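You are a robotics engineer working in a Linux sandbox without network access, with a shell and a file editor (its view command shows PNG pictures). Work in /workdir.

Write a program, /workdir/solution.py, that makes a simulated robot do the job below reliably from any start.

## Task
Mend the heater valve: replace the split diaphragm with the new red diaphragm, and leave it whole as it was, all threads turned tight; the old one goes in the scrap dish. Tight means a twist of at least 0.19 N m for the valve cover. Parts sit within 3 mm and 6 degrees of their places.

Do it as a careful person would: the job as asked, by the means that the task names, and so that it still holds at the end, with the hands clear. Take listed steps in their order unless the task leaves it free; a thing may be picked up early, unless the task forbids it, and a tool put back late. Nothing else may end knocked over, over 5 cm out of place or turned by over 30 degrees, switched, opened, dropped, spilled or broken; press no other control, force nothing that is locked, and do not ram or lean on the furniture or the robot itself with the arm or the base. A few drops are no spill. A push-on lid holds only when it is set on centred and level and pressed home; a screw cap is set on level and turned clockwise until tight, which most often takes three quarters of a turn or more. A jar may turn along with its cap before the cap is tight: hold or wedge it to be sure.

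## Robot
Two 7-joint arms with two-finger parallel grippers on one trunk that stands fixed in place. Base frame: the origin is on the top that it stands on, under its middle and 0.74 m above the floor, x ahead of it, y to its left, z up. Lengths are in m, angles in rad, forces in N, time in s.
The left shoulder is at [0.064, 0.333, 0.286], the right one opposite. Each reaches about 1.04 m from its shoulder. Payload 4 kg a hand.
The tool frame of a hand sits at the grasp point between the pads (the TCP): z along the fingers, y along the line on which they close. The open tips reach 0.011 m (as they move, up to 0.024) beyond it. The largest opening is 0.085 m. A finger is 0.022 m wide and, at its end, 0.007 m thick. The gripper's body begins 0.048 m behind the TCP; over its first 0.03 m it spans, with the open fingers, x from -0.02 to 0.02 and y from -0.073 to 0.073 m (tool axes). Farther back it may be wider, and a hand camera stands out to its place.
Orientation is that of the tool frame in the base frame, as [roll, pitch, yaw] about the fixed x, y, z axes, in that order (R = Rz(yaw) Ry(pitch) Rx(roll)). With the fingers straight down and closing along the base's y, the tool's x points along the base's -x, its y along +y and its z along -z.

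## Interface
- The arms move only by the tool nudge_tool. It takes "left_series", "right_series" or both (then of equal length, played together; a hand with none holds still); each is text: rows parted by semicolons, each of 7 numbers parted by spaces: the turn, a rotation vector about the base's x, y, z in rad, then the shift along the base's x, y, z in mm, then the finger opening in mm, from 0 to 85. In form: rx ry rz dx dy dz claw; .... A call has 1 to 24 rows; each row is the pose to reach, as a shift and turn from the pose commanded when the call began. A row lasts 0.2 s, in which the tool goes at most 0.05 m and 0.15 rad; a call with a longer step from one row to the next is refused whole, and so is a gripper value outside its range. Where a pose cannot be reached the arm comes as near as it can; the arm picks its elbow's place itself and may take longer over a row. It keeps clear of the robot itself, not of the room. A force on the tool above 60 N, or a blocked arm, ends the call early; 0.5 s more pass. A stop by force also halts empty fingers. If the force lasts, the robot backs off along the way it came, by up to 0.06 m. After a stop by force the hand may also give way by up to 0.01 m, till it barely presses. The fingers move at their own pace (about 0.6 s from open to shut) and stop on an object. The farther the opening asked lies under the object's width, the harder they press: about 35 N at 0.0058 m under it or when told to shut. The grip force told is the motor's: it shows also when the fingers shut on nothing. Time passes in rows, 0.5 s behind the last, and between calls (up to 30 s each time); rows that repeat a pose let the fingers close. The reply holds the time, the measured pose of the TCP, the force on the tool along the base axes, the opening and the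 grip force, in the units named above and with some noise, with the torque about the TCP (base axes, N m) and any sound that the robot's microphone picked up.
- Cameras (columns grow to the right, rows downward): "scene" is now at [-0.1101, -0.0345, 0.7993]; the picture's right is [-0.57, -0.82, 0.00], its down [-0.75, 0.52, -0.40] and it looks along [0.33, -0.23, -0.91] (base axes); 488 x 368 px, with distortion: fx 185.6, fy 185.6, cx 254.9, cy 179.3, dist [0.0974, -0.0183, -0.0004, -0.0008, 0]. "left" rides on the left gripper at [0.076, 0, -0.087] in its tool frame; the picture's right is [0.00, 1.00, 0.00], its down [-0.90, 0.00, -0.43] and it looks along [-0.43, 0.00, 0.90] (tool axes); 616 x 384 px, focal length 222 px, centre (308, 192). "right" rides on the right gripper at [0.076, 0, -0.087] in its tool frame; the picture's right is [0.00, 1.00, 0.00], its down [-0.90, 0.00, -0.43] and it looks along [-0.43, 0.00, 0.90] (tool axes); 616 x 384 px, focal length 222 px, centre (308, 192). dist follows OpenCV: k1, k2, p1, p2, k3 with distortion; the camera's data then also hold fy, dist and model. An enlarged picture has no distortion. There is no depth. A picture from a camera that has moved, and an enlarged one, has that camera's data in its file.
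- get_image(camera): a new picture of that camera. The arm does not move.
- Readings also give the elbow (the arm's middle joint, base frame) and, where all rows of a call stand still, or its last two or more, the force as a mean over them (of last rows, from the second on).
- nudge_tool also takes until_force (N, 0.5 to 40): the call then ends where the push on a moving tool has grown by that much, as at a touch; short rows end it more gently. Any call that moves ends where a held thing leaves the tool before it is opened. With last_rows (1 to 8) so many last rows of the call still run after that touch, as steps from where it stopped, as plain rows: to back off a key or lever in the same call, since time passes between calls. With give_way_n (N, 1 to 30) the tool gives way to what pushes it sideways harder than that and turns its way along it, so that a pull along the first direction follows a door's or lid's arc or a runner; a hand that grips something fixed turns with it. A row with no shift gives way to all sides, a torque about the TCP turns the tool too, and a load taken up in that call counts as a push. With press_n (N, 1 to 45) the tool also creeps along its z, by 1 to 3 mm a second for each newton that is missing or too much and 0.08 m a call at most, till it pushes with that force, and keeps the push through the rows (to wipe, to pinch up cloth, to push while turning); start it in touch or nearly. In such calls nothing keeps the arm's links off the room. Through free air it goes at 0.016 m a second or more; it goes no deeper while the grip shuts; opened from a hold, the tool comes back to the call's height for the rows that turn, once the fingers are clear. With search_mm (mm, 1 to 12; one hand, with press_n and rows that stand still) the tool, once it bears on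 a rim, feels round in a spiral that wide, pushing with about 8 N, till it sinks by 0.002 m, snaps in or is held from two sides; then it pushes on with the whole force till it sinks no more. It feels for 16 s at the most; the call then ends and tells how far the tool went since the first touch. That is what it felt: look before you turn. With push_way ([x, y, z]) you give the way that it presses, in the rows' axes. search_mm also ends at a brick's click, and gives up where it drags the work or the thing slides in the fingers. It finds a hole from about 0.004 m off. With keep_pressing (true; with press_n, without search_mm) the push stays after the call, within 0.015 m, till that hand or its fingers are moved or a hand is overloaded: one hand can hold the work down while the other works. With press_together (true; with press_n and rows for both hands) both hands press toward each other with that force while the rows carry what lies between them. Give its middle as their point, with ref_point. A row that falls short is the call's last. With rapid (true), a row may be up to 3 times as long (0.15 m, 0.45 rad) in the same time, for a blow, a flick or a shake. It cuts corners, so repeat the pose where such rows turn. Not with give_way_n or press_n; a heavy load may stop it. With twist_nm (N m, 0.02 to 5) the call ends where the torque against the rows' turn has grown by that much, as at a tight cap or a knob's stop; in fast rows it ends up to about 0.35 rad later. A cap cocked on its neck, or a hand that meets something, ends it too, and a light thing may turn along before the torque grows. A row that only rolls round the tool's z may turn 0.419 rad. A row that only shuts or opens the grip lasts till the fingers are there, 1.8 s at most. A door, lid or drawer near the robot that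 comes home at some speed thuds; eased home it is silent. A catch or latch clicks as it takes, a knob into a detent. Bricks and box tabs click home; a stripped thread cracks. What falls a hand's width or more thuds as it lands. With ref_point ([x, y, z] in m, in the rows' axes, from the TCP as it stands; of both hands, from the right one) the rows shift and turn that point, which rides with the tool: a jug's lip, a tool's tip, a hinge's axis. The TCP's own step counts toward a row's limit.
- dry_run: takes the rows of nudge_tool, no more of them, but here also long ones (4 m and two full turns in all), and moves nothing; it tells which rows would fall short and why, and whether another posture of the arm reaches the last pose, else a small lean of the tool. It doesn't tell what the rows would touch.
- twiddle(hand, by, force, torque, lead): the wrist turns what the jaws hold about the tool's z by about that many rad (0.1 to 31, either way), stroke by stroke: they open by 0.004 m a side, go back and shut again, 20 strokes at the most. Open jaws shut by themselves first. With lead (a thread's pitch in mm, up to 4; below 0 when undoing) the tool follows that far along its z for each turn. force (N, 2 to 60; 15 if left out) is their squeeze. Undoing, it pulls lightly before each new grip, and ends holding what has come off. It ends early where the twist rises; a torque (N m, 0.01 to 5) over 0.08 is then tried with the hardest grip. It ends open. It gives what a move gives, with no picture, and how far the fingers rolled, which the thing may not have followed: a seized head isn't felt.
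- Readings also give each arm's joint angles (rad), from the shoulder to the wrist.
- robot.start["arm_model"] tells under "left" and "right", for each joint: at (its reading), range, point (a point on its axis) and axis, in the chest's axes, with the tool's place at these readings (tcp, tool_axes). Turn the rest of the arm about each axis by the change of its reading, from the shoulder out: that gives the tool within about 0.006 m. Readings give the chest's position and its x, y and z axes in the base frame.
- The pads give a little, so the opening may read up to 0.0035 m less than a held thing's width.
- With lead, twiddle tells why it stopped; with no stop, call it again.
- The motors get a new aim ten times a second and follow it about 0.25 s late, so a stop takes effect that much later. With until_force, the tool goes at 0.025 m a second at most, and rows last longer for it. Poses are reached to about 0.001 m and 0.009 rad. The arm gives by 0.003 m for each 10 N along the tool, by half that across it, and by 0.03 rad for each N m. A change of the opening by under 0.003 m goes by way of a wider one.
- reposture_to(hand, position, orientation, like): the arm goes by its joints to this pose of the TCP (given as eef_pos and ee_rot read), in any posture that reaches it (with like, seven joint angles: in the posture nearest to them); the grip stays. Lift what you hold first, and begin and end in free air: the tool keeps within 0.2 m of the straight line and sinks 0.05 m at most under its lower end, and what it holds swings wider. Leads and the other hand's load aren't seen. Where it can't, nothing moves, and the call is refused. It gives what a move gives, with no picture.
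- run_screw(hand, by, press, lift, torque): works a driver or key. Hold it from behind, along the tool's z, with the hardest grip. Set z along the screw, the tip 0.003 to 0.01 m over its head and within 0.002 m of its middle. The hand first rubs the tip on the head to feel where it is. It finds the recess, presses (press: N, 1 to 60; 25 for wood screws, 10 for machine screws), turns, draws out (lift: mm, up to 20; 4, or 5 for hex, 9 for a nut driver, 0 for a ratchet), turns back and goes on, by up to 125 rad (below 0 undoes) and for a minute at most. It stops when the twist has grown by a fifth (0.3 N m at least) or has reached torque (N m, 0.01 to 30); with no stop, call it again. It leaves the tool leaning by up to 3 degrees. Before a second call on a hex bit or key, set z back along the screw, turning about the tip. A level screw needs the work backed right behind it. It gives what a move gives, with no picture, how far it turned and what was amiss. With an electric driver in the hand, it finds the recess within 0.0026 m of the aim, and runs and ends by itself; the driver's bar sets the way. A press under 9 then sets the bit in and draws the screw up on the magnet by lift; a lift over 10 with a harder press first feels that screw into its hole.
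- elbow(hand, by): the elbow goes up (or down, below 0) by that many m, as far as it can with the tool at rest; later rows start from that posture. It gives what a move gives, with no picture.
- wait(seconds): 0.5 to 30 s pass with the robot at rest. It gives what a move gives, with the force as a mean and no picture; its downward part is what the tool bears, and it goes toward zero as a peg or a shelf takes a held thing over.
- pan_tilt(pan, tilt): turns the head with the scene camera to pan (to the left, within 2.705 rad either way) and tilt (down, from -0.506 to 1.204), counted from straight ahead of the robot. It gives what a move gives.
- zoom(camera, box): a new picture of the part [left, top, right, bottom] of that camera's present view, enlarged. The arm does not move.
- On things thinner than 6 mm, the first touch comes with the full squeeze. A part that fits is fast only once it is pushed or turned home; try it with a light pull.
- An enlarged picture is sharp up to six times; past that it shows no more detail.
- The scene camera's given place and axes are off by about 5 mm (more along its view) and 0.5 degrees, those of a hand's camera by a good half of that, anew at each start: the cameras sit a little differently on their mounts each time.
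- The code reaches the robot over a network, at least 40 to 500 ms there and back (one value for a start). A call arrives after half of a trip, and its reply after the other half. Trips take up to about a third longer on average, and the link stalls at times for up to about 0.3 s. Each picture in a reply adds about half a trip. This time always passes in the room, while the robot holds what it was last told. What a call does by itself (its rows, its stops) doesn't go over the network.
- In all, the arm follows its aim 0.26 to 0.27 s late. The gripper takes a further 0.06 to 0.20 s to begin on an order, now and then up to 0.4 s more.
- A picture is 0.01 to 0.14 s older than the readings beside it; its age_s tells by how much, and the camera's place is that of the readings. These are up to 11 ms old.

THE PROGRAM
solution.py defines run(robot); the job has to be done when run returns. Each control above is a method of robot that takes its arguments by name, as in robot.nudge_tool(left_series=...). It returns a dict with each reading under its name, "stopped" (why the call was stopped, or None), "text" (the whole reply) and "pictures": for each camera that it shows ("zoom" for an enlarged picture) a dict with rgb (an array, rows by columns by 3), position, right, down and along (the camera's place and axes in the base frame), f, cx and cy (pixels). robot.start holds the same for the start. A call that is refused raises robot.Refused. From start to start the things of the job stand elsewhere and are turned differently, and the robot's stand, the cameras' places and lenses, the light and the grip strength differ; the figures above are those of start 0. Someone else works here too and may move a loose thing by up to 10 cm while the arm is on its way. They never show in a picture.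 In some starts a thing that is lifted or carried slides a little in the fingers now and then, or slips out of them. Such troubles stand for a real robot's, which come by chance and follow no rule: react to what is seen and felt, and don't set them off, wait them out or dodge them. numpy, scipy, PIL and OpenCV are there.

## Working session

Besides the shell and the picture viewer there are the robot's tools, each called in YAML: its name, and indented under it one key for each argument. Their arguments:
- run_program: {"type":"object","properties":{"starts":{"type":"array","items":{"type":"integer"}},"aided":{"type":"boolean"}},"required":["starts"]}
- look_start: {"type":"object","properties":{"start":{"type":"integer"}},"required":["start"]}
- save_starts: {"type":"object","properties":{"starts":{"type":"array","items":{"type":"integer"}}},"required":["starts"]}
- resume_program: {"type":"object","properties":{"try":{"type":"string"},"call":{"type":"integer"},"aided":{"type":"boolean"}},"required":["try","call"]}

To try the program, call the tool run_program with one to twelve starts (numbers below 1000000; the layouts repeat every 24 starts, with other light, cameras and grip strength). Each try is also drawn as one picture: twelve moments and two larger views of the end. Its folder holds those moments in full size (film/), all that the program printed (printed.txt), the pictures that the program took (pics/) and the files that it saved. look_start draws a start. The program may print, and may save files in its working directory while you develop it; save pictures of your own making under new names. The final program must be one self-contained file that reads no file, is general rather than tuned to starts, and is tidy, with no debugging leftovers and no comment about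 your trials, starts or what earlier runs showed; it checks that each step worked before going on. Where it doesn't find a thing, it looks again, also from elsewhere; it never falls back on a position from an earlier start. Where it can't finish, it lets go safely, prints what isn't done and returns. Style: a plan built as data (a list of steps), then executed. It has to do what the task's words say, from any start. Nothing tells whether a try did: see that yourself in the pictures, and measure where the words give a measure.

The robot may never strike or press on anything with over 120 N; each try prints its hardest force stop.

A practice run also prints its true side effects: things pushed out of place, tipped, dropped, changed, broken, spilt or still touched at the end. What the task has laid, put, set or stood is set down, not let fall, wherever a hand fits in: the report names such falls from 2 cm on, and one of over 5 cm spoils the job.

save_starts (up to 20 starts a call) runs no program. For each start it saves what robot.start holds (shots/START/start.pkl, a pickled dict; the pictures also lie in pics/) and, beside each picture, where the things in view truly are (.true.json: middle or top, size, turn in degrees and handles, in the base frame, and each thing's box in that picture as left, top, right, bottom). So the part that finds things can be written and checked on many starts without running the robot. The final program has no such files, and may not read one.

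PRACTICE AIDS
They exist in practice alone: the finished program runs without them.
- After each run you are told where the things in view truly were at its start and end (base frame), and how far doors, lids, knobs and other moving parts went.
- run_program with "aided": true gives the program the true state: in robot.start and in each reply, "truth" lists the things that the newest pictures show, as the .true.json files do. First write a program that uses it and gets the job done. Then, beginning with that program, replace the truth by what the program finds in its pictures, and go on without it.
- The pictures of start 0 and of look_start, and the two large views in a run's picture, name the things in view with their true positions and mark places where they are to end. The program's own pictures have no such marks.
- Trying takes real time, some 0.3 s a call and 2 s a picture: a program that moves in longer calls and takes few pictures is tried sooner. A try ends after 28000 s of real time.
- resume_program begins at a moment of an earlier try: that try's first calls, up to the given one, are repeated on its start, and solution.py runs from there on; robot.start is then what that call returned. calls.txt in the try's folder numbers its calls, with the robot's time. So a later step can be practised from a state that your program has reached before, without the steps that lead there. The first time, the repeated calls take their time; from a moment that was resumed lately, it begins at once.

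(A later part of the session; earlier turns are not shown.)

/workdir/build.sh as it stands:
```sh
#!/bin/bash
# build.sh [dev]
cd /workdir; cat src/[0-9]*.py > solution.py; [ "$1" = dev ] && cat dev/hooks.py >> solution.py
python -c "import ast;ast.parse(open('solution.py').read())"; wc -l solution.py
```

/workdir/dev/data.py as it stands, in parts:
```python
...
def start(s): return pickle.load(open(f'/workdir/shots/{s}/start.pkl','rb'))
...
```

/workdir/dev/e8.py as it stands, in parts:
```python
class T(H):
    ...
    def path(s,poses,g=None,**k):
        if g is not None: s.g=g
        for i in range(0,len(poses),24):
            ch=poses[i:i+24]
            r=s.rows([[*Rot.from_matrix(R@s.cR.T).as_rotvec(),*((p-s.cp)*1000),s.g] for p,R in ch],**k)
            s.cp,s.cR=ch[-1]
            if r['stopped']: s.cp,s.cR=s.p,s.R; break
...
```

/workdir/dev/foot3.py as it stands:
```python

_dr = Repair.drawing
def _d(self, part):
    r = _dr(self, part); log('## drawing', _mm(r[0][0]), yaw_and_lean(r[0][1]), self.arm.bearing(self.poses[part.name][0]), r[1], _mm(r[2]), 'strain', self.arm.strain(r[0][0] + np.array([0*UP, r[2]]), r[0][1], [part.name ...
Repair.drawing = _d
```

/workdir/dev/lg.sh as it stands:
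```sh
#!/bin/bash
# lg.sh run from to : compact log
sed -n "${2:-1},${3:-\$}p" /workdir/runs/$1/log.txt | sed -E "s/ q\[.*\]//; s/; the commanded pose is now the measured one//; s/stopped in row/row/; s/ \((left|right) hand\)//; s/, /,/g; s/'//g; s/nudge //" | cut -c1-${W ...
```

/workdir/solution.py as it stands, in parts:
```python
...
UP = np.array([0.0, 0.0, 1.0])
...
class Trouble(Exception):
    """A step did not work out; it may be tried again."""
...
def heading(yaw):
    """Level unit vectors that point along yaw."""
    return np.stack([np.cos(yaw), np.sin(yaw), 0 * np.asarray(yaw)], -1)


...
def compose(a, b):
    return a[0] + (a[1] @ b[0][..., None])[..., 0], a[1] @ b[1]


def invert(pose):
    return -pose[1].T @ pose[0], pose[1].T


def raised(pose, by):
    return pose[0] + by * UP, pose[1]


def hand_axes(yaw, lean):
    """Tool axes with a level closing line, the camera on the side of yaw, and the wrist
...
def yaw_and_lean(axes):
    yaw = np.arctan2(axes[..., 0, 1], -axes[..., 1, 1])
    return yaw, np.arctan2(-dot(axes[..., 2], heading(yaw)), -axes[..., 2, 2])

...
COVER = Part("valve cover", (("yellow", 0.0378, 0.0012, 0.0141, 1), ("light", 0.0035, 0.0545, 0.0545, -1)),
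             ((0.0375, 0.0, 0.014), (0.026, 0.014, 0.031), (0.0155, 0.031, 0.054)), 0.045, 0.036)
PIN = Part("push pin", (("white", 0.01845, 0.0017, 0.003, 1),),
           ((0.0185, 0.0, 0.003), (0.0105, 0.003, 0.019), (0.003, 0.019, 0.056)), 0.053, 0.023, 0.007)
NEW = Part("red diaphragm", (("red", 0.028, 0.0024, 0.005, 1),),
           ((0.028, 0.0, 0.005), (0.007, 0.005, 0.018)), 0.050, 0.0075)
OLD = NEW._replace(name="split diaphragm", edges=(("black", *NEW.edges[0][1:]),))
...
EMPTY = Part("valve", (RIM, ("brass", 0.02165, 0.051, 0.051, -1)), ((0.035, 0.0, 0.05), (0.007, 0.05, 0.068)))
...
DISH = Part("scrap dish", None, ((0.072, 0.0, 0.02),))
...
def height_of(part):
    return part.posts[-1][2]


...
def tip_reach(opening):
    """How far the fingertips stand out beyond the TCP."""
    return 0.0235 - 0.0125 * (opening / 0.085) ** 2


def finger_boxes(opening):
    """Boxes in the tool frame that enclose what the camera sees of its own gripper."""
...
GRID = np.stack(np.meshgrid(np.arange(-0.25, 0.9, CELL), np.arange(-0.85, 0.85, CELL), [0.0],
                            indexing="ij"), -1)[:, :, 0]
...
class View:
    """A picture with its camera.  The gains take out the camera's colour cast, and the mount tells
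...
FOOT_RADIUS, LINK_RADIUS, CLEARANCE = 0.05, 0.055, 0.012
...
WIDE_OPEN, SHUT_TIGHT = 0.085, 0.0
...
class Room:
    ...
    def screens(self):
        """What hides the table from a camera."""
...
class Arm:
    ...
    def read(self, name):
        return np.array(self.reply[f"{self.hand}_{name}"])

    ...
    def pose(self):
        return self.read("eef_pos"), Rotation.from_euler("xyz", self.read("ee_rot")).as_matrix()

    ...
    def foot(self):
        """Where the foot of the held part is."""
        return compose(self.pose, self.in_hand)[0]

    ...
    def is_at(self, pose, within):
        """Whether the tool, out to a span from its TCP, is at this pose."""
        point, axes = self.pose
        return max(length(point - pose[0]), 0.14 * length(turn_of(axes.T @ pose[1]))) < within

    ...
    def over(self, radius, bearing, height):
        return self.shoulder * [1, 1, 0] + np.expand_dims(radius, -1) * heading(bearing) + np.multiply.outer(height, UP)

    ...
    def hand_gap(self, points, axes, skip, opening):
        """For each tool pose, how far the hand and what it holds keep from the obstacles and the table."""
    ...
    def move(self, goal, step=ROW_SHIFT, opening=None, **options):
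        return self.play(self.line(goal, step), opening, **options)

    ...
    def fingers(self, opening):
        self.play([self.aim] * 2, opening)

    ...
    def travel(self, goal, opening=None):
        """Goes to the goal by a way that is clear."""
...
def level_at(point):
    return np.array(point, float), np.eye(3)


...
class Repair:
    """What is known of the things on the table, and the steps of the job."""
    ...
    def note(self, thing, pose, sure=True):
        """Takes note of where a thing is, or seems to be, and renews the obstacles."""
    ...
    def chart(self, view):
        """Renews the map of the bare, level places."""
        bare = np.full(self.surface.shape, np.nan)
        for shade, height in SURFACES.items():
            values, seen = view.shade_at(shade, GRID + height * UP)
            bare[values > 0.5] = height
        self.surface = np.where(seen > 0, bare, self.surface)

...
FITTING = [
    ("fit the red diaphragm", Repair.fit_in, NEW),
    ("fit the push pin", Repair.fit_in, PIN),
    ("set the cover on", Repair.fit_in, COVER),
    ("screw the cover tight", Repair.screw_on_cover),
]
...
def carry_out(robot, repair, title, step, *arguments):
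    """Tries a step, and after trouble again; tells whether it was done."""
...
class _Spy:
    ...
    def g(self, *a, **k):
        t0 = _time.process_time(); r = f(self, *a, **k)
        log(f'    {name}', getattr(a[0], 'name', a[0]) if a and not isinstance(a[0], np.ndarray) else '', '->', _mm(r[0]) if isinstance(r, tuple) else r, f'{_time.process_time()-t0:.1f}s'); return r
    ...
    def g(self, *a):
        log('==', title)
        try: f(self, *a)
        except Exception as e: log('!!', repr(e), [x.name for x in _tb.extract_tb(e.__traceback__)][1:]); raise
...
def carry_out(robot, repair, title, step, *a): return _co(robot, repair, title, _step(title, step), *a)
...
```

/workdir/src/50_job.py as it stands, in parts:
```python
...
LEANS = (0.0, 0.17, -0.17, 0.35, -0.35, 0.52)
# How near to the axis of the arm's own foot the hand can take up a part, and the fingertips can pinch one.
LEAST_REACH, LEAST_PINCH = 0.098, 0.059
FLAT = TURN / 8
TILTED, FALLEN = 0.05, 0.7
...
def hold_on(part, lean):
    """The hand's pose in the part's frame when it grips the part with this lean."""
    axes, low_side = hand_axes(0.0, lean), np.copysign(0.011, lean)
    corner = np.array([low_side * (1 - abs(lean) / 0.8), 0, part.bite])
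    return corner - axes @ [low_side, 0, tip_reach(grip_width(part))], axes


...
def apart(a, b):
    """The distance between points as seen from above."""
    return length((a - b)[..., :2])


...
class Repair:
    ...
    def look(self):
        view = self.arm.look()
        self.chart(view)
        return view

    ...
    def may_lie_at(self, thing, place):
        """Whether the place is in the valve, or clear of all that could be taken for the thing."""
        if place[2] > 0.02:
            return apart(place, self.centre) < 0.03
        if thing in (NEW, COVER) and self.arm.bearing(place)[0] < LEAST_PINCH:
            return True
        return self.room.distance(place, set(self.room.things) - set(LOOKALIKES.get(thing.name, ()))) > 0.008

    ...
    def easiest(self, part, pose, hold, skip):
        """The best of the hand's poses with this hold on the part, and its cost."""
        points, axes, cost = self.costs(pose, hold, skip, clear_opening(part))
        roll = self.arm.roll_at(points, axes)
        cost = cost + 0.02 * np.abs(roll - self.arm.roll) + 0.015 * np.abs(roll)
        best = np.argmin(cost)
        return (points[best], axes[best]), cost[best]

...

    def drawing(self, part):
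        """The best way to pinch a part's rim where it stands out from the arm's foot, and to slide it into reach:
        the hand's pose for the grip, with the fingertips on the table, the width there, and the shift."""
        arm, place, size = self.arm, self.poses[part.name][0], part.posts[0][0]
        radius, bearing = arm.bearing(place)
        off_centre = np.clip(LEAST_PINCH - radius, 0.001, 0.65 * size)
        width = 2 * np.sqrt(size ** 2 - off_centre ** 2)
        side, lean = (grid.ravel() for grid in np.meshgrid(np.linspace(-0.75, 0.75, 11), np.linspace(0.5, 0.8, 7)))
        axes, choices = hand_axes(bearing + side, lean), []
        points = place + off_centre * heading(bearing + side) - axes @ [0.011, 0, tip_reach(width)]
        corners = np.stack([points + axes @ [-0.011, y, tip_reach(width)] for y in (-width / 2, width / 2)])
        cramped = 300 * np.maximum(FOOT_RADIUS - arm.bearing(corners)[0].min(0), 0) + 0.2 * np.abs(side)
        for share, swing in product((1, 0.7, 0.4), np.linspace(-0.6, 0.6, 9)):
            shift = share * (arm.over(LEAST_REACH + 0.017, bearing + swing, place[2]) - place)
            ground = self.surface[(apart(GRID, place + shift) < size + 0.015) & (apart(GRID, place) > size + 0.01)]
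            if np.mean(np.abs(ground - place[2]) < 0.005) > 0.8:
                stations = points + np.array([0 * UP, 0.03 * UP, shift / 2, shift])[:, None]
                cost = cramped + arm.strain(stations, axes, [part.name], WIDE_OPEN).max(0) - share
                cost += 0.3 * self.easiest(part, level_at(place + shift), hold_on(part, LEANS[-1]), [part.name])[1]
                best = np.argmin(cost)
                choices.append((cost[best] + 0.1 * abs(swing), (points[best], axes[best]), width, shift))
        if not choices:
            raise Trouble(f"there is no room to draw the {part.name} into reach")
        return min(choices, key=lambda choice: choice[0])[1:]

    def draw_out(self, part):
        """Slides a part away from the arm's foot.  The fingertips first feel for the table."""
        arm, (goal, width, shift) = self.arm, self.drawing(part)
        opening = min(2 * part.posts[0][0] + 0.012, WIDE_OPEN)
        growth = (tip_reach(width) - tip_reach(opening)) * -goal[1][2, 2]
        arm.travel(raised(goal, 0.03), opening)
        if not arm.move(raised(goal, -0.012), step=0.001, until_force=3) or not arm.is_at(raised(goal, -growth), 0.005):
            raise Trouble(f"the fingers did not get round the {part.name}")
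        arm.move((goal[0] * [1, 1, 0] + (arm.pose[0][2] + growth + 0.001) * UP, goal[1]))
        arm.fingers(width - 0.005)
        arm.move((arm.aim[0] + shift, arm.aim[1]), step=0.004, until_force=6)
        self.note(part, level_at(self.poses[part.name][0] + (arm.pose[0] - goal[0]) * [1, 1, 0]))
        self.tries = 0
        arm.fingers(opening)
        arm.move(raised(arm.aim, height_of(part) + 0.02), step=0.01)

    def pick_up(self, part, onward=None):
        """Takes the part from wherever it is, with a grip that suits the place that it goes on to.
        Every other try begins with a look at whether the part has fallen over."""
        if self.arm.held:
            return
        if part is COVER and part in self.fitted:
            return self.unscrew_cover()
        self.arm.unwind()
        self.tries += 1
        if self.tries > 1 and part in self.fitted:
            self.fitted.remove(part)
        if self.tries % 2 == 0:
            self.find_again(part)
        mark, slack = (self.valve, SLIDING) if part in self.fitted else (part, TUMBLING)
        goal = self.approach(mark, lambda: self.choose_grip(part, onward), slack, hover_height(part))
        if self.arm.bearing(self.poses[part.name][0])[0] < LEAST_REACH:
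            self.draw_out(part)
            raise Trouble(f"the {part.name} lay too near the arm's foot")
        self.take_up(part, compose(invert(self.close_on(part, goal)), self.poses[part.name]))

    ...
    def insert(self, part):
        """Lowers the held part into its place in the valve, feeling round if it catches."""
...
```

```bash
cd /workdir && grep -c drawing runs/067_*/log.txt; grep calibrate runs/067_*/log.txt; head -3 runs/051_start440/calls.txt; grep -n -E "31[0-3]\.[0-9] s" runs/049_start440/calls.txt; cat > dev/foot0.py <<'E'

import pickle as _pk, glob as _gl, cv2
def run(robot):
    now = robot.start
    spy = _Spy(robot); spy.start = _pk.load(open(f'/workdir/shots/{_START}/start.pkl', 'rb'))
    J = Repair(spy); J.arm = a = J.arms[0]
    for x in J.arms: x.reply = now; x.aim = x.pose
    a.opening = a.width
    d = _json.loads(open(f'/workdir/runs/067_start{_START}/views.jsonl').readlines()[-1]); a.mount[:] = d['mount']; a.gains[:] = d['gains']
    J.room.leaflet = (np.array([0.347809, 0.205901, 0.]), np.array([[-0.01, 0.99995, 0], [-0.99995, -0.01, 0], [0, 0, 1.]]))
    J.fitted = []
    J.note(EMPTY, level_at([0.279, 0.282, 0]))
    for p, x in ((DISH, [0.125, 0.087, 0]), (COVER, [0.21, 0.47, 0.008]), (PIN, [0.27, 0.13, 0]), (OLD, [0.126, 0.086, 0.004]), (NEW, [0.165, 0.333, 0])): J.note(p, level_at(x))
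    for f in sorted(_gl.glob(f'/workdir/runs/{_RUN}/pics/*_left.json')):
        if int(f.split('/')[-1][:3]) > 160: continue
        d = _json.load(open(f)); d['rgb'] = cv2.imread(f[:-4] + 'png')[..., ::-1]
        v = View(d, a.gains, a.mount, J.room.screens()); v.screens['fingers'] = (compose(v.told, invert(a.camera)), np.vstack([finger_boxes(w) for w in (0.01, 0.035, 0.06, 0.085)])); J.chart(v)
    carry_out(spy, J, *FITTING[0])
E
./build.sh dev; cat dev/foot0.py dev/foot3.py >> solution.py; echo "_START, _RUN = 440, '049_start440'" >> solution.py
```

```text
runs/067_start440/log.txt:0
runs/067_start971528/log.txt:0
runs/067_start440/log.txt:    calibrate [1.6, -1.0, 0.5, -3.3, -4.0, -2.4] [278.3, 282.1, 0.0] 0.1
runs/067_start971528/log.txt:    calibrate [-2.4, -0.9, 1.9, 7.8, 2.7, 2.1] [278.5, 283.1, 0.0] 0.1
1 1.3 s nudge_tool
2 2.5 s nudge_tool
3 5.6 s nudge_tool
159:159 310.4 s nudge_tool
160:160 311.2 s nudge_tool
161:161 311.3 s zoom
162:162 311.5 s get_image
1958 solution.py
```

resume_program:
  try: "049_start440"
  call: 160
  aided: true

```text
start 440: the program ran to its end; ended at 511 s after 110 calls; force stops 0; side effects: none; picture: runs/068_start440/film.png
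truly, at the start (base frame, m): heater valve middle [0.279, 0.282, 0.028], turned -90.0 degrees; red diaphragm middle [0.165, 0.333, 0.009], turned 32.0 degrees; push pin middle [0.279, 0.282, 0.081], turned -90.0 degrees; valve cover middle [0.279, 0.282, 0.072], turned -90.0 degrees; scrap top [0.125, 0.087, 0.004], turned -87.0 degrees; heater valve leaflet middle [0.446, 0.206, 0.133], turned -91.0 degrees; repair mat middle [0.188, 0.507, 0.004], turned -99.0 degrees; scrap dish middle [0.125, 0.087, 0.01], turned -87.0 degrees
truly, at the end (base frame, m): heater valve middle [0.279, 0.282, 0.028], turned -90.0 degrees; red diaphragm middle [0.104, 0.315, 0.009], turned 28.0 degrees; push pin middle [0.271, 0.13, 0.028], turned -143.0 degrees; valve cover middle [0.212, 0.472, 0.035], turned 180.0 degrees; split diaphragm middle [0.126, 0.085, 0.013], turned -180.0 degrees; scrap top [0.125, 0.087, 0.004], turned -87.0 degrees; repair mat middle [0.188, 0.507, 0.004], turned -99.0 degrees; scrap dish middle [0.125, 0.087, 0.01], turned -87.0 degrees; heater valve leaflet middle [0.446, 0.206, 0.133], turned -91.0 degrees
fit the red diaphragm: there is no room to draw the red diaphragm into reach
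fit the red diaphragm: the fingers did not get round the red diaphragm
fit the red diaphragm: the fingers did not get round the red diaphragm
fit the red diaphragm: the arm did not get there (stopped in row 12 (left hand): the arm was blocked (arm near the robot's body); the commanded pose is now the measured one)
fit the red diaphragm: the fingers did not get round the red diaphragm
fit the red diaphragm: the arm did not get there (stopped in row 12 (left hand): the arm was blocked (arm near the robot's body); the commanded pose is now the measured one)
fit the red diaphragm: the fingers did not get round the red diaphragm
fit the red diaphragm: the arm did not get there (stopped in row 12 (left hand): the arm was blocked (arm near the robot's body); the commanded pose is now the measured one)
```

```bash
cd /workdir && r=$(ls -dt runs/*start440 | head -1); echo $r; W=200 dev/lg.sh ${r#runs/} | sed 's/np.float64//g' | head -70; grep drawing $r/log.txt | sed 's/np.float64//g'
```

```text
runs/068_start440
== fit the red diaphragm
  1 l x2  t313.4 p[171.2,334.5,73.5] y22 l29.8 F[0.1,0.3,1.1] M[0.03,-0.04,0.03]  w0.0845 g0.1 
  2 zoom left
    fit red diaphragm  q0.00 at[165.0,333.0,0.0] tilt0.0 err[61.0,18.0,0.0] T0 
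    spot red diaphragm -> [122.0,318.0,4.0] 0.1s
    fit red diaphragm  q1.00 at[103.7,315.1,-1.0] tilt0.4 err[-0.3,0.1,-1.0] T0 
  3 l x4  t315.2 p[159.8,265.3,72.7] y-0 l30.0 F[-0.6,-0.2,-1.0] M[-0.02,0.0,-0.02]  w0.0845 g0.1 
  4 zoom left
    fit red diaphragm  q1.00 at[103.8,314.5,0.1] tilt1.2 err[-0.2,-0.5,0.1] T0 
!! Trouble(there is no room to draw the red diaphragm into reach) [fit_in,pick_up,draw_out,_d,drawing]
  5 l x2  t316.6 p[159.8,265.5,72.8] y0 l30.0 F[0.3,-0.5,0.7] M[0.01,0.05,0.0]  w0.0845 g0.1 
  6 l x10  t319.2 p[159.7,265.8,171.4] y0 l29.9 F[0.2,-0.8,0.2] M[0.03,0.02,-0.01]  w0.0845 g0.1 
== fit the red diaphragm
  7 l x12  t322.3 p[122.8,435.3,182.3] y81 l28.8 F[-1.1,0.2,0.5] M[-0.03,-0.08,0.0]  w0.0845 g0.1 
  8 l x1  t323.2 p[123.6,433.6,181.4] y81 l28.8 F[0.3,-0.4,-0.8] M[0.0,0.02,-0.03]  w0.0845 g0.1 
  9 get_image left
  10 l x13  t326.7 p[225.9,302.9,180.6] y-5 l28.6 F[0.7,-0.2,-0.3] M[0.03,0.01,-0.02]  w0.0845 g0.1 
  11 l x1  t327.5 p[224.7,303.7,181.3] y-5 l28.5 F[-0.3,0.7,-0.3] M[0.03,0.0,-0.01]  w0.0845 g0.1 
  12 get_image left
  13 l x13  t331.0 p[101.6,192.7,180.2] y-91 l28.7 F[-0.2,0.2,-0.4] M[-0.01,0.0,0.01]  w0.0845 g0.0 
  14 get_image left
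    solid red diaphragm s0.86 at[101.2,315.0,1.0] axis[ 0.05 -0.    1.  ] tilt3 mid[101.6,315.0,10.0] T[0.104,0.315,0.009] 0 0s
  15 l x10  t334.8 p[128.0,283.8,112.0] y-48 l28.4 F[-0.1,0.7,0.7] M[-0.03,-0.01,0.0]  w0.0845 g0.0 
  16 zoom left
  17 l x9  t337.4 p[139.9,298.0,111.3] y-20 l28.5 F[-0.3,-1.1,0.4] M[0.0,-0.04,0.0]  w0.0845 g0.0 
  18 l x1  t338.3 p[141.3,301.6,113.4] y-20 l28.6 F[0.3,1.1,0.2] M[0.0,-0.01,0.0]  w0.0845 g0.1 
  19 zoom left
  20 l x5  t340.2 p[144.3,313.0,113.0] y-5 l28.7 F[-0.3,-0.3,-0.4] M[-0.03,0.0,-0.02]  w0.0845 g0.1 
  21 l x1  t341.0 p[143.2,311.7,112.4] y-6 l28.8 F[-0.3,0.6,-0.1] M[0.02,-0.01,-0.01]  w0.0845 g0.1 
  22 zoom left
    solid red diaphragm s0.90 at[103.1,314.8,1.0] axis[-0.02  0.03  1.  ] tilt2 mid[102.9,315.1,10.0] T[0.104,0.315,0.009] 0 0s
  23 l x11  t344.5 p[174.5,302.1,74.7] y-53 l29.8 F[-0.1,-0.5,0.2] M[0.02,0.01,0.0]  w0.0845 g0.1 
  24 l x1  t345.3 p[178.2,301.0,74.3] y-53 l29.7 F[0.2,0.0,0.5] M[0.02,0.01,0.01]  w0.0845 g0.1 
  25 zoom left
    fit red diaphragm  q1.00 at[104.9,314.0,0.7] tilt0.9 err[0.9,-1.0,0.7] T0 
## drawing [117.3,309.6,22.6] ((-0.34152939991113984),(0.6)) ((0.04748308477530278),(-0.3415293999111398)) 0.05104353685657519 [22.9,-77.1,0.0] strain [2.1898 1
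  26 l x7  t349.7 p[119.0,308.4,52.4] y-20 l34.2 F[0.1,0.7,0.3] M[-0.01,-0.01,-0.04]  w0.0679 g0.0 
  27 l x1  t350.5 p[118.5,308.8,52.7] y-20 l34.2 F[-0.1,0.0,-0.1] M[0.0,-0.04,-0.01]  w0.0679 g0.1 
  28 l x24 {until_force: 3} t355.9 p[119.0,308.9,28.4] y-20 l34.2 F[-0.4,-0.4,1.2] M[-0.03,0.01,0.01]  w0.0679 g0.0 
  29 l x18 {until_force: 3} t357.0 p[119.3,308.9,28.2] y-20 l34.1 F[-0.4,0.4,0.4] M[-0.01,-0.03,0.0]  w0.0679 g0.0 STOP row 2: the force on the tool changed by as much as was asked; the commanded pose
!! Trouble(the fingers did not get round the red diaphragm) [fit_in,pick_up,draw_out]
  30 l x2  t358.0 p[119.3,308.9,28.2] y-20 l34.1 F[-0.6,0.2,-0.3] M[-0.01,-0.07,0.01]  w0.0679 g0.0 
  31 l x15  t359.0 p[119.1,308.7,35.2] y-20 l34.2 F[-0.2,0.1,-0.1] M[0.02,-0.03,0.01]  w0.0679 g0.1 
== fit the red diaphragm
  32 l x12  t362.1 p[172.1,282.6,93.6] y-67 l29.8 F[0.1,0.7,1.0] M[-0.03,0.0,-0.01]  w0.0679 g0.0 
  33 zoom left
    fit red diaphragm  q1.00 at[104.3,314.5,0.6] tilt1.0 err[0.3,-0.5,0.6] T0 
## drawing [117.5,309.9,22.6] ((-0.33570333304906697),(0.6)) ((0.04670823542725846),(-0.335703333049067)) 0.05031550551026179 [24.1,-77.2,0.0] strain [2.2065 1.
  34 l x12  t365.8 p[122.9,310.1,53.4] y-20 l34.6 F[0.4,-0.2,-0.3] M[0.03,0.01,0.0]  w0.0679 g0.0 
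  35 l x1  t366.6 p[122.9,310.1,54.2] y-20 l34.6 F[-0.1,0.5,-1.1] M[-0.03,-0.01,0.05]  w0.0679 g0.1 
  36 l x24 {until_force: 3} t373.7 p[122.8,309.8,31.5] y-20 l34.5 F[-0.5,0.3,0.7] M[-0.01,-0.08,0.01]  w0.0679 g0.1 STOP row 24: the force on the tool changed by as much as was asked; the commanded po
!! Trouble(the fingers did not get round the red diaphragm) [fit_in,pick_up,draw_out]
  37 l x2  t374.8 p[122.7,309.8,31.5] y-20 l34.5 F[-0.6,-0.1,-0.7] M[-0.03,-0.04,-0.01]  w0.0679 g0.1 
  38 l x14  t378.2 p[122.8,309.4,169.4] y-20 l34.5 F[0.5,0.8,-0.5] M[-0.01,0.01,0.0]  w0.0679 g0.1 
== fit the red diaphragm
  39 l x13  t381.6 p[102.0,192.7,181.0] y-91 l28.7 F[0.2,-0.4,-0.5] M[0.0,0.04,0.0]  w0.085 g0.0 
  40 get_image left
  41 l x13  t385.1 p[224.1,303.8,180.8] y-5 l28.9 F[0.3,0.4,0.1] M[0.0,0.0,-0.03]  w0.085 g0.1 
  42 get_image left
  43 l x13  t388.6 p[123.0,433.9,179.7] y81 l28.8 F[-0.8,0.8,0.2] M[-0.02,0.03,0.0]  w0.085 g0.1 
  44 get_image left
    solid red diaphragm s0.86 at[100.6,315.2,1.0] axis[ 0.03 -0.03  1.  ] tilt3 mid[100.9,314.9,10.0] T[0.104,0.315,0.009] 0 0s
  45 l x16  t393.4 p[141.8,309.3,111.8] y-6 l28.7 F[1.0,-1.1,0.2] M[-0.03,0.0,0.0]  w0.085 g0.1 
  46 l x1  t394.3 p[142.7,311.2,112.8] y-6 l28.8 F[0.5,0.8,0.0] M[0.02,0.0,-0.01]  w0.085 g0.0 
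  47 zoom left
  48 l x5  t396.4 p[139.2,301.6,112.1] y-20 l28.5 F[0.1,0.2,0.4] M[-0.02,-0.07,0.01]  w0.085 g0.0 
  49 zoom left
  50 l x5  t398.2 p[126.7,285.3,112.1] y-49 l28.7 F[0.2,0.3,-0.2] M[-0.03,-0.03,0.01]  w0.085 g0.1 
  51 l x1  t399.1 p[129.7,283.5,111.9] y-49 l28.5 F[0.2,-0.1,-0.1] M[-0.02,-0.03,0.0]  w0.085 g0.1 
  52 zoom left
!! Trouble('there is no room to draw the red diaphragm into reach') ['fit_in', 'pick_up', 'draw_out', '_d', 'drawing']
## drawing [117.3, 309.6, 22.6] ((-0.34152939991113984), (0.6)) ((0.04748308477530278), (-0.3415293999111398)) 0.05104353685657519 [22.9, -77.1, 0.0] strain [2.1898 1.8366]
## drawing [117.5, 309.9, 22.6] ((-0.33570333304906697), (0.6)) ((0.04670823542725846), (-0.335703333049067)) 0.05031550551026179 [24.1, -77.2, 0.0] strain [2.2065 1.8939]
## drawing [117.0, 308.6, 23.3] ((-0.35879749738941435), (0.6)) ((0.04743811370890098), (-0.35879749738941435)) 0.051002854249216155 [35.0, -66.5, 0.0] strain [2.1895 1.9783]
## drawing [117.2, 309.1, 22.7] ((-0.3502786176207672), (0.6)) ((0.0465133897890686), (-0.35027861762076723)) 0.0501232307594099 [23.2, -77.6, 0.0] strain [2.1822 1.7379]
## drawing [117.2, 309.0, 22.6] ((-0.3518101368626919), (0.6)) ((0.046739350260589625), (-0.35181013686269197)) 0.050345862509942024 [22.8, -77.6, 0.0] strain [2.184  1.7271]
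## drawing [117.0, 308.5, 22.9] ((-0.35976286974778793), (0.6)) ((0.047100140625286314), (-0.359762869747788)) 0.050690959622482545 [35.2, -66.7, 0.0] strain [2.1869 2.0107]
## drawing [116.9, 308.3, 23.4] ((-0.3644868077226123), (0.6)) ((0.047256024410078604), (-0.3644868077226124)) 0.05083616969612603 [34.8, -66.8, 0.0] strain [2.1881 1.9702]
```

```bash
cd /workdir && python - <<'E'
p='src/50_job.py'; s=open(p).read()
a=s.index('    def drawing(self, part):'); b=s.index('    def pick_up(self, part, onward=None):')
new='''    def drawing(self, part):
        """The best way to pinch a part's rim where it stands out from the arm's foot, and to slide it into reach:
        the hand's pose for the grip, with the fingertips on the table, the width there, and the shift."""
        arm, place, size = self.arm, self.poses[part.name][0], part.posts[0][0]
        radius, bearing = arm.bearing(place)
        side, lean, off_centre = (grid.ravel() for grid in np.meshgrid(
            np.linspace(-0.6, 0.6, 17), np.linspace(0.55, 0.75, 5), np.linspace(0.05, 0.6, 6)))
        axes, widths = hand_axes(bearing + side, lean), 2 * size * np.sqrt(1 - off_centre ** 2)
        tips = place + (size * off_centre)[:, None] * heading(bearing + side) - 0.011 * axes[..., 0]
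        points = tips - tip_reach(widths)[:, None] * axes[..., 2]
        corners = tips - 0.011 * axes[..., 0] + np.multiply.outer((-0.5, 0.5), widths[:, None] * axes[..., 1])
        cramped = 400 * np.maximum(FOOT_RADIUS - 0.003 - arm.bearing(corners)[0].min(0), 0)
        choices = []
        for share, swing in product((1, 0.7, 0.4), np.linspace(-0.6, 0.6, 9)):
            shift = share * (arm.over(LEAST_REACH + 0.017, bearing + swing, place[2]) - place)
            ground = self.surface[(apart(GRID, place + shift) < size + 0.015) & (apart(GRID, place) > size + 0.01)]
            strain = arm.strain(points + np.outer((0, 0.5, 1), shift)[:, None], axes, [part.name], WIDE_OPEN).max(0)
            cost = np.where(strain < 1.6, strain + cramped + off_centre + 0.2 * np.abs(side), np.inf)
            best = np.argmin(cost)
            if cost[best] < 3.5 and np.mean(np.abs(ground - place[2]) < 0.005) > 0.8:
                onward = self.easiest(part, level_at(place + shift), hold_on(part, LEANS[-1]), [part.name])[1]
                choices.append((cost[best] + 0.3 * onward - share, (points[best], axes[best]), widths[best], shift))
        if not choices:
            raise Trouble(f"there is no room to draw the {part.name} into reach")
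        return min(choices, key=lambda choice: choice[0])[1:]

    def draw_out(self, part):
        """Slides a part away from the arm's foot.  The fingertips first feel for the table."""
        self.look()
        arm, (goal, width, shift) = self.arm, self.drawing(part)
        opening = min(2 * part.posts[0][0] + 0.01, WIDE_OPEN)
        growth = (tip_reach(width) - tip_reach(opening)) * -goal[1][2, 2]
        away = (height_of(part) + 0.012) * UP + 0.015 * heading(arm.bearing(goal[0])[1])
        arm.travel((goal[0] + away, goal[1]), opening)
        try:
            if arm.move(raised(goal, 0.004), step=0.003, until_force=3) \\
                    or not arm.move(raised(goal, -0.012), step=0.001, until_force=3) \\
                    or not arm.is_at(raised(goal, -growth), 0.004):
                raise Trouble(f"the fingers did not get round the {part.name}")
            arm.move(raised(goal, arm.pose[0][2] - goal[0][2] + growth + 0.001))
            arm.fingers(width - 0.005)
            arm.move((arm.aim[0] + shift, arm.aim[1]), step=0.004, until_force=6)
            self.note(part, level_at(self.poses[part.name][0] + (arm.pose[0] - goal[0]) * [1, 1, 0]))
            self.tries = 0
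            arm.fingers(opening)
        finally:
            arm.move((arm.pose[0] + away, arm.aim[1]), step=0.01)

'''
s=s[:a]+new+s[b:]
s=s.replace('''# How near to the axis of the arm's own foot the hand can take up a part, and the fingertips can pinch one.
LEAST_REACH, LEAST_PINCH = 0.098, 0.059
''','''# Nearer than this to the axis of the arm's own foot, the hand can't take up a part.
LEAST_REACH = 0.098
''')
s=s.replace("self.arm.bearing(place)[0] < LEAST_PINCH","self.arm.bearing(place)[0] < FOOT_RADIUS + 0.01")
open(p,'w').write(s)
E
./build.sh; cat > dev/footplan.py <<'E'
import sys,pickle,time; sys.path.insert(0,'/workdir')
from solution import *
class R: start=pickle.load(open('/workdir/shots/440/start.pkl','rb'))
J=Repair(R); J.arm=a=J.arms[0]; print(a.shoulder,a.wrist)
J.room.leaflet = (np.array([0.347809, 0.205901, 0.]), np.array([[-0.01, 0.99995, 0], [-0.99995, -0.01, 0], [0, 0, 1.]]))
J.fitted=[]; J.note(EMPTY, level_at([0.279, 0.282, 0]))
for p, x in ((DISH, [0.125, 0.087, 0]), (COVER, [0.21, 0.47, 0.008]), (PIN, [0.27, 0.13, 0]), (OLD, [0.126, 0.086, 0.004])): J.note(p, level_at(x))
J.surface[:]=0; J.surface[GRID[...,1]>0.405]=0.008
for x in ([0.104,0.315,0],[0.108,0.35,0],[0.109,0.312,0],[0.115,0.31,0],[0.13,0.31,0],[0.14,0.33,0],[0.11,0.33,0],[0.105,0.335,0],[0.15,0.3,0]):
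    J.note(NEW,level_at(x)); t=time.time()
    try: g,w,sh=J.drawing(NEW)
    except Trouble as e: print(x,e); continue
    r,b=a.bearing(np.array(x)); y,l=yaw_and_lean(g[1])
    print(x,f'r{r:.3f} side{y-b:.2f} lean{l:.2f} w{w:.4f}',sh.round(3),a.strain(g[0]+np.array([0*UP,sh]),g[1],[NEW.name],WIDE_OPEN).round(2),a.hand_gap(g[0]+np.array([0*UP,sh]),g[1],[NEW.name],WIDE_OPEN).round(4),f'{time.time()-t:.1f}s')
E
python dev/footplan.py
```

```text
1890 solution.py
[0.0602 0.3299 0.2856] 0.3095001292406838
[0.104, 0.315, 0] there is no room to draw the red diaphragm into reach
[0.108, 0.35, 0] r0.052 side-0.07 lean0.65 w0.0518 [ 0.067 -0.009  0.   ] [1.4  1.55] [-0.0049 -0.0066] 0.8s
[0.109, 0.312, 0] r0.052 side-0.53 lean0.75 w0.0448 [ 0.018 -0.076  0.   ] [0.86 1.33] [ 0.0017 -0.0039] 0.8s
[0.115, 0.31, 0] r0.058 side-0.52 lean0.60 w0.0448 [ 0.012 -0.074  0.   ] [0.99 0.39] [0.0001 0.0073] 0.8s
[0.13, 0.31, 0] r0.073 side-0.60 lean0.55 w0.0488 [ 0.004 -0.069  0.   ] [1.27 0.52] [-0.0032  0.0058] 0.9s
[0.14, 0.33, 0] r0.080 side0.60 lean0.60 w0.0559 [0.03  0.034 0.   ] [0.83 1.28] [ 0.0021 -0.0033] 0.8s
[0.11, 0.33, 0] r0.050 side0.38 lean0.70 w0.0448 [0.045 0.012 0.   ] [1.26 1.49] [-0.0031 -0.0058] 0.8s
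[0.105, 0.335, 0] r0.045 side0.22 lean0.70 w0.0448 [0.049 0.006 0.   ] [1.15 1.49] [-0.0018 -0.0058] 0.7s
[0.15, 0.3, 0] r0.095 side-0.60 lean0.55 w0.0559 [-0.02  -0.062  0.   ] [1.47 0.21] [-0.0056  0.0095] 0.9s
```

```bash
cd /workdir && cat >> dev/footplan.py <<'E'
place=np.array([0.104,0.315,0]); r,b=a.bearing(place)
for side in (-0.15,-0.225,-0.3,-0.375):
  for lean in (0.6,0.7,0.8):
    out=[]
    for off in (0.4,0.5,0.6,0.7):
        ax=hand_axes(b+side,lean); w=0.056*np.sqrt(1-off**2); tips=place+0.028*off*heading(b+side)-0.011*ax[:,0]; p=tips-tip_reach(w)*ax[:,2]
        c=min(a.bearing(tips-0.011*ax[:,0]+k*w*ax[:,1])[0] for k in (-.5,.5))
        out.append(f'c{1000*c:.1f} s{a.strain(p,ax,[NEW.name],WIDE_OPEN):.2f} g{1000*a.hand_gap(p,ax,[NEW.name],WIDE_OPEN):.0f}')
    print(side,lean,' | '.join(out))
E
python dev/footplan.py | tail -12
```

```text
-0.15 0.6 c43.1 s2.33 g-16 | c45.1 s2.08 g-13 | c47.0 s2.02 g-12 | c49.0 s1.97 g-12
-0.15 0.7 c44.3 s3.08 g-25 | c46.3 s3.05 g-25 | c48.3 s3.01 g-24 | c50.3 s2.97 g-24
-0.15 0.8 c45.6 s4.09 g-37 | c47.7 s4.06 g-37 | c49.7 s4.03 g-36 | c51.7 s3.99 g-36
-0.225 0.6 c41.1 s2.35 g-16 | c43.2 s2.09 g-13 | c45.4 s2.02 g-12 | c47.5 s1.97 g-12
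-0.225 0.7 c42.3 s3.08 g-25 | c44.5 s3.05 g-25 | c46.7 s3.01 g-24 | c48.8 s2.97 g-24
-0.225 0.8 c43.7 s4.09 g-37 | c45.9 s4.06 g-37 | c48.1 s4.03 g-36 | c50.3 s3.99 g-36
-0.3 0.6 c39.1 s2.37 g-16 | c41.4 s2.12 g-13 | c43.7 s2.02 g-12 | c46.1 s1.97 g-12
-0.3 0.7 c40.4 s3.08 g-25 | c42.7 s3.05 g-25 | c45.0 s3.01 g-24 | c47.4 s2.97 g-24
-0.3 0.8 c41.8 s3.38 g-29 | c44.2 s3.47 g-30 | c46.5 s3.56 g-31 | c48.9 s3.64 g-32
-0.375 0.6 c37.1 s2.40 g-17 | c39.6 s2.15 g-14 | c42.0 s1.91 g-11 | c44.6 s1.89 g-11
-0.375 0.7 c38.4 s2.54 g-18 | c40.9 s2.61 g-19 | c43.4 s2.67 g-20 | c45.9 s2.71 g-21
-0.375 0.8 c39.9 s2.61 g-19 | c42.4 s2.67 g-20 | c44.9 s2.72 g-21 | c47.4 s2.77 g-21
```

View /workdir/runs/068_start440/film.png

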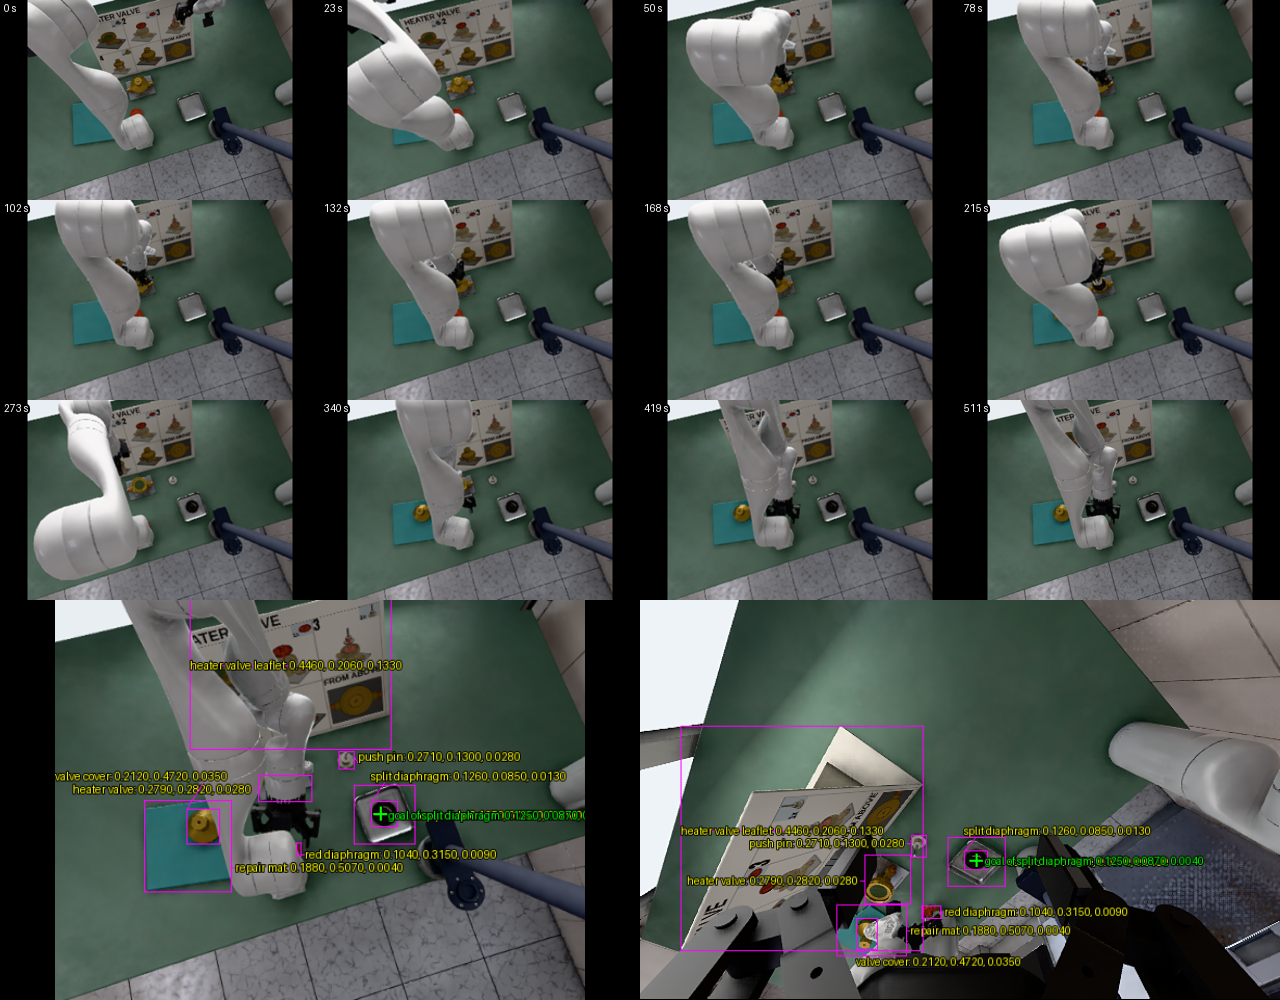

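```bash
cd /workdir && python - <<'E'
p='src/50_job.py'; s=open(p).read()
s=s.replace("np.where(strain < 1.6, strain + cramped + off_centre + 0.2 * np.abs(side), np.inf)","np.where(strain < 1.35, strain + cramped + 4 * off_centre ** 2 + 0.2 * np.abs(side), np.inf)")
s=s.replace("np.linspace(-0.6, 0.6, 17), np.linspace(0.55, 0.75, 5)","np.linspace(-0.75, 0.75, 21), np.linspace(0.5, 0.75, 6)").replace("cost[best] < 3.5","cost[best] < 4")
open(p,'w').write(s)
E
./build.sh; python dev/footplan.py | head -10; for r in 057_start32 059_start43 060_start32; do tail -7 runs/$r/solution.py; wc -l runs/$r/calls.txt; grep -c -E "^  [0-9]+ " runs/$r/log.txt; done; grep -n SHOVE runs/054*/log.txt;  ./build.sh dev; cat dev/foot0.py dev/foot3.py >> solution.py; echo "_START, _RUN = 971528, '063_start971528'" >> solution.py
```

```text
1890 solution.py
[0.0602 0.3299 0.2856] 0.3095001292406838
[0.104, 0.315, 0] there is no room to draw the red diaphragm into reach
[0.108, 0.35, 0] r0.052 side-0.00 lean0.75 w0.0559 [0.045 0.006 0.   ] [1.21 1.31] [-0.0026 -0.0037] 1.0s
[0.109, 0.312, 0] r0.052 side-0.53 lean0.75 w0.0448 [ 0.018 -0.076  0.   ] [0.86 1.33] [ 0.0017 -0.0039] 1.0s
[0.115, 0.31, 0] r0.058 side-0.53 lean0.65 w0.0488 [ 0.012 -0.074  0.   ] [1.11 0.77] [-0.0013  0.0027] 0.9s
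[0.13, 0.31, 0] r0.073 side-0.68 lean0.60 w0.0539 [ 0.004 -0.069  0.   ] [1.08 0.57] [-0.0009  0.0052] 1.0s
[0.14, 0.33, 0] r0.080 side0.60 lean0.60 w0.0559 [0.03  0.034 0.   ] [0.83 1.28] [ 0.0021 -0.0033] 1.0s
[0.11, 0.33, 0] r0.050 side0.37 lean0.75 w0.0448 [0.024 0.014 0.   ] [1.26 0.97] [-0.0032  0.0004] 0.9s
[0.105, 0.335, 0] r0.045 side0.22 lean0.75 w0.0448 [0.026 0.01  0.   ] [1.16 0.96] [-0.0019  0.0005] 1.0s
[0.15, 0.3, 0] r0.095 side-0.68 lean0.55 w0.0559 [-0.02  -0.062  0.   ] [1.19 0.4 ] [-0.0023  0.0072] 1.0s
    for p, x in _THINGS: J.note(p, level_at(x))
    J.look()
    global ATTEMPTS; ATTEMPTS = 4
    for s in _STEPS: carry_out(spy, J, *s)
_START, _HAND, _FITTED, _LEAF, _VALVE = 32, 0, [], (0.446, 0.207, -91), [0.279, 0.282, 0]
_THINGS = ((DISH, [0.125, 0.087, 0]), (COVER, [0.212, 0.472, 0.008]), (PIN, [0.271, 0.13, 0]), (OLD, [0.126, 0.085, 0.004]), (NEW, [0.165, 0.333, 0]))
_STEPS = FITTING[:1]
199 runs/057_start32/calls.txt
52
    for p, x in _THINGS: J.note(p, level_at(x))
    J.look()
    global ATTEMPTS; ATTEMPTS = 4
    for s in _STEPS: carry_out(spy, J, *s)
_START, _HAND, _FITTED, _LEAF, _VALVE = 43, 1, [NEW], (0.452, -0.087, -47), [0.247, -0.363, 0]
_THINGS = ((DISH, [0.384, -0.491, 0]), (COVER, [0.29, -0.211, 0.0]), (PIN, [0.15, -0.43, 0]), (OLD, [0.387, -0.49, 0.004]))
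_STEPS = FITTING[1:2]
333 runs/059_start43/calls.txt
61
    for p, x in _THINGS: J.note(p, level_at(x))
    J.look()
    global ATTEMPTS; ATTEMPTS = 4
    for s in _STEPS: carry_out(spy, J, *s)
_START, _HAND, _FITTED, _LEAF, _VALVE = 32, 0, [], (0.446, 0.207, -91), [0.279, 0.282, 0]
_THINGS = ((DISH, [0.125, 0.087, 0]), (COVER, [0.212, 0.472, 0.008]), (PIN, [0.271, 0.13, 0]), (OLD, [0.126, 0.085, 0.004]), (NEW, [0.165, 0.333, 0]))
_STEPS = FITTING[:1]
218 runs/060_start32/calls.txt
71
runs/054_start32/log.txt:186:## SHOVE red diaphragm [129.8, 300.4, 0.0] 1.1913266131481064
runs/054_start34/log.txt:186:## SHOVE red diaphragm [135.5, 322.3, 0.0] 1.209111208329144
runs/054_start34/log.txt:273:## SHOVE push pin [139.5, 321.9, 0.0] 0.18812300075339128
runs/054_start34/log.txt:316:## SHOVE push pin [138.3, 314.0, 0.0] 0.3062663141452878
runs/054_start34/log.txt:392:## SHOVE push pin [139.9, 329.9, 0.0] 0.34739773354642056
runs/054_start34/log.txt:435:## SHOVE push pin [139.5, 337.9, 0.0] 0.4156002816701628
runs/054_start34/log.txt:476:## SHOVE push pin [138.3, 314.0, 0.0] 0.40444198955106525
runs/054_start34/log.txt:518:## SHOVE push pin [139.9, 329.9, 0.0] 0.39675385588454914
runs/054_start34/log.txt:562:## SHOVE push pin [139.5, 337.9, 0.0] 0.49194035575964246
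runs/054_start43/log.txt:189:## SHOVE red diaphragm [126.7, -366.4, 0.0] 1.3130186950987306
runs/054_start43/log.txt:351:## SHOVE push pin [115.7, -387.4, 0.0] 0.39242027549960906
runs/054_start44/log.txt:182:## SHOVE red diaphragm [134.5, 314.9, 0.0] 1.2527661987205896
1965 solution.py
```

resume_program:
  try: "063_start971528"
  call: 133
  aided: true

```text
start 971528: the program ran to its end; ended at 355 s after 51 calls; force stops 0; side effects: none; picture: runs/069_start971528/film.png
truly, at the start (base frame, m): heater valve middle [0.279, 0.282, 0.028], turned -90.0 degrees; red diaphragm middle [0.165, 0.333, 0.009], turned 32.0 degrees; push pin middle [0.279, 0.282, 0.081], turned -90.0 degrees; valve cover middle [0.279, 0.282, 0.072], turned -90.0 degrees; scrap top [0.125, 0.087, 0.004], turned -87.0 degrees; heater valve leaflet middle [0.446, 0.207, 0.133], turned -91.0 degrees; scrap dish middle [0.125, 0.087, 0.01], turned -87.0 degrees; repair mat middle [0.188, 0.507, 0.004], turned -99.0 degrees
truly, at the end (base frame, m): heater valve middle [0.279, 0.281, 0.028], turned -90.0 degrees; red diaphragm middle [0.279, 0.282, 0.059], turned -55.0 degrees; push pin middle [0.269, 0.129, 0.028], turned -134.0 degrees; valve cover middle [0.209, 0.469, 0.035], turned 172.0 degrees; split diaphragm middle [0.126, 0.087, 0.013], turned -135.0 degrees; scrap top [0.125, 0.087, 0.004], turned -87.0 degrees; heater valve leaflet middle [0.446, 0.207, 0.133], turned -91.0 degrees; scrap dish middle [0.125, 0.087, 0.01], turned -87.0 degrees; repair mat middle [0.188, 0.507, 0.004], turned -99.0 degrees
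fit the red diaphragm: the red diaphragm lay too near the arm's foot
fit the red diaphragm: the red diaphragm lay too near the arm's foot
```

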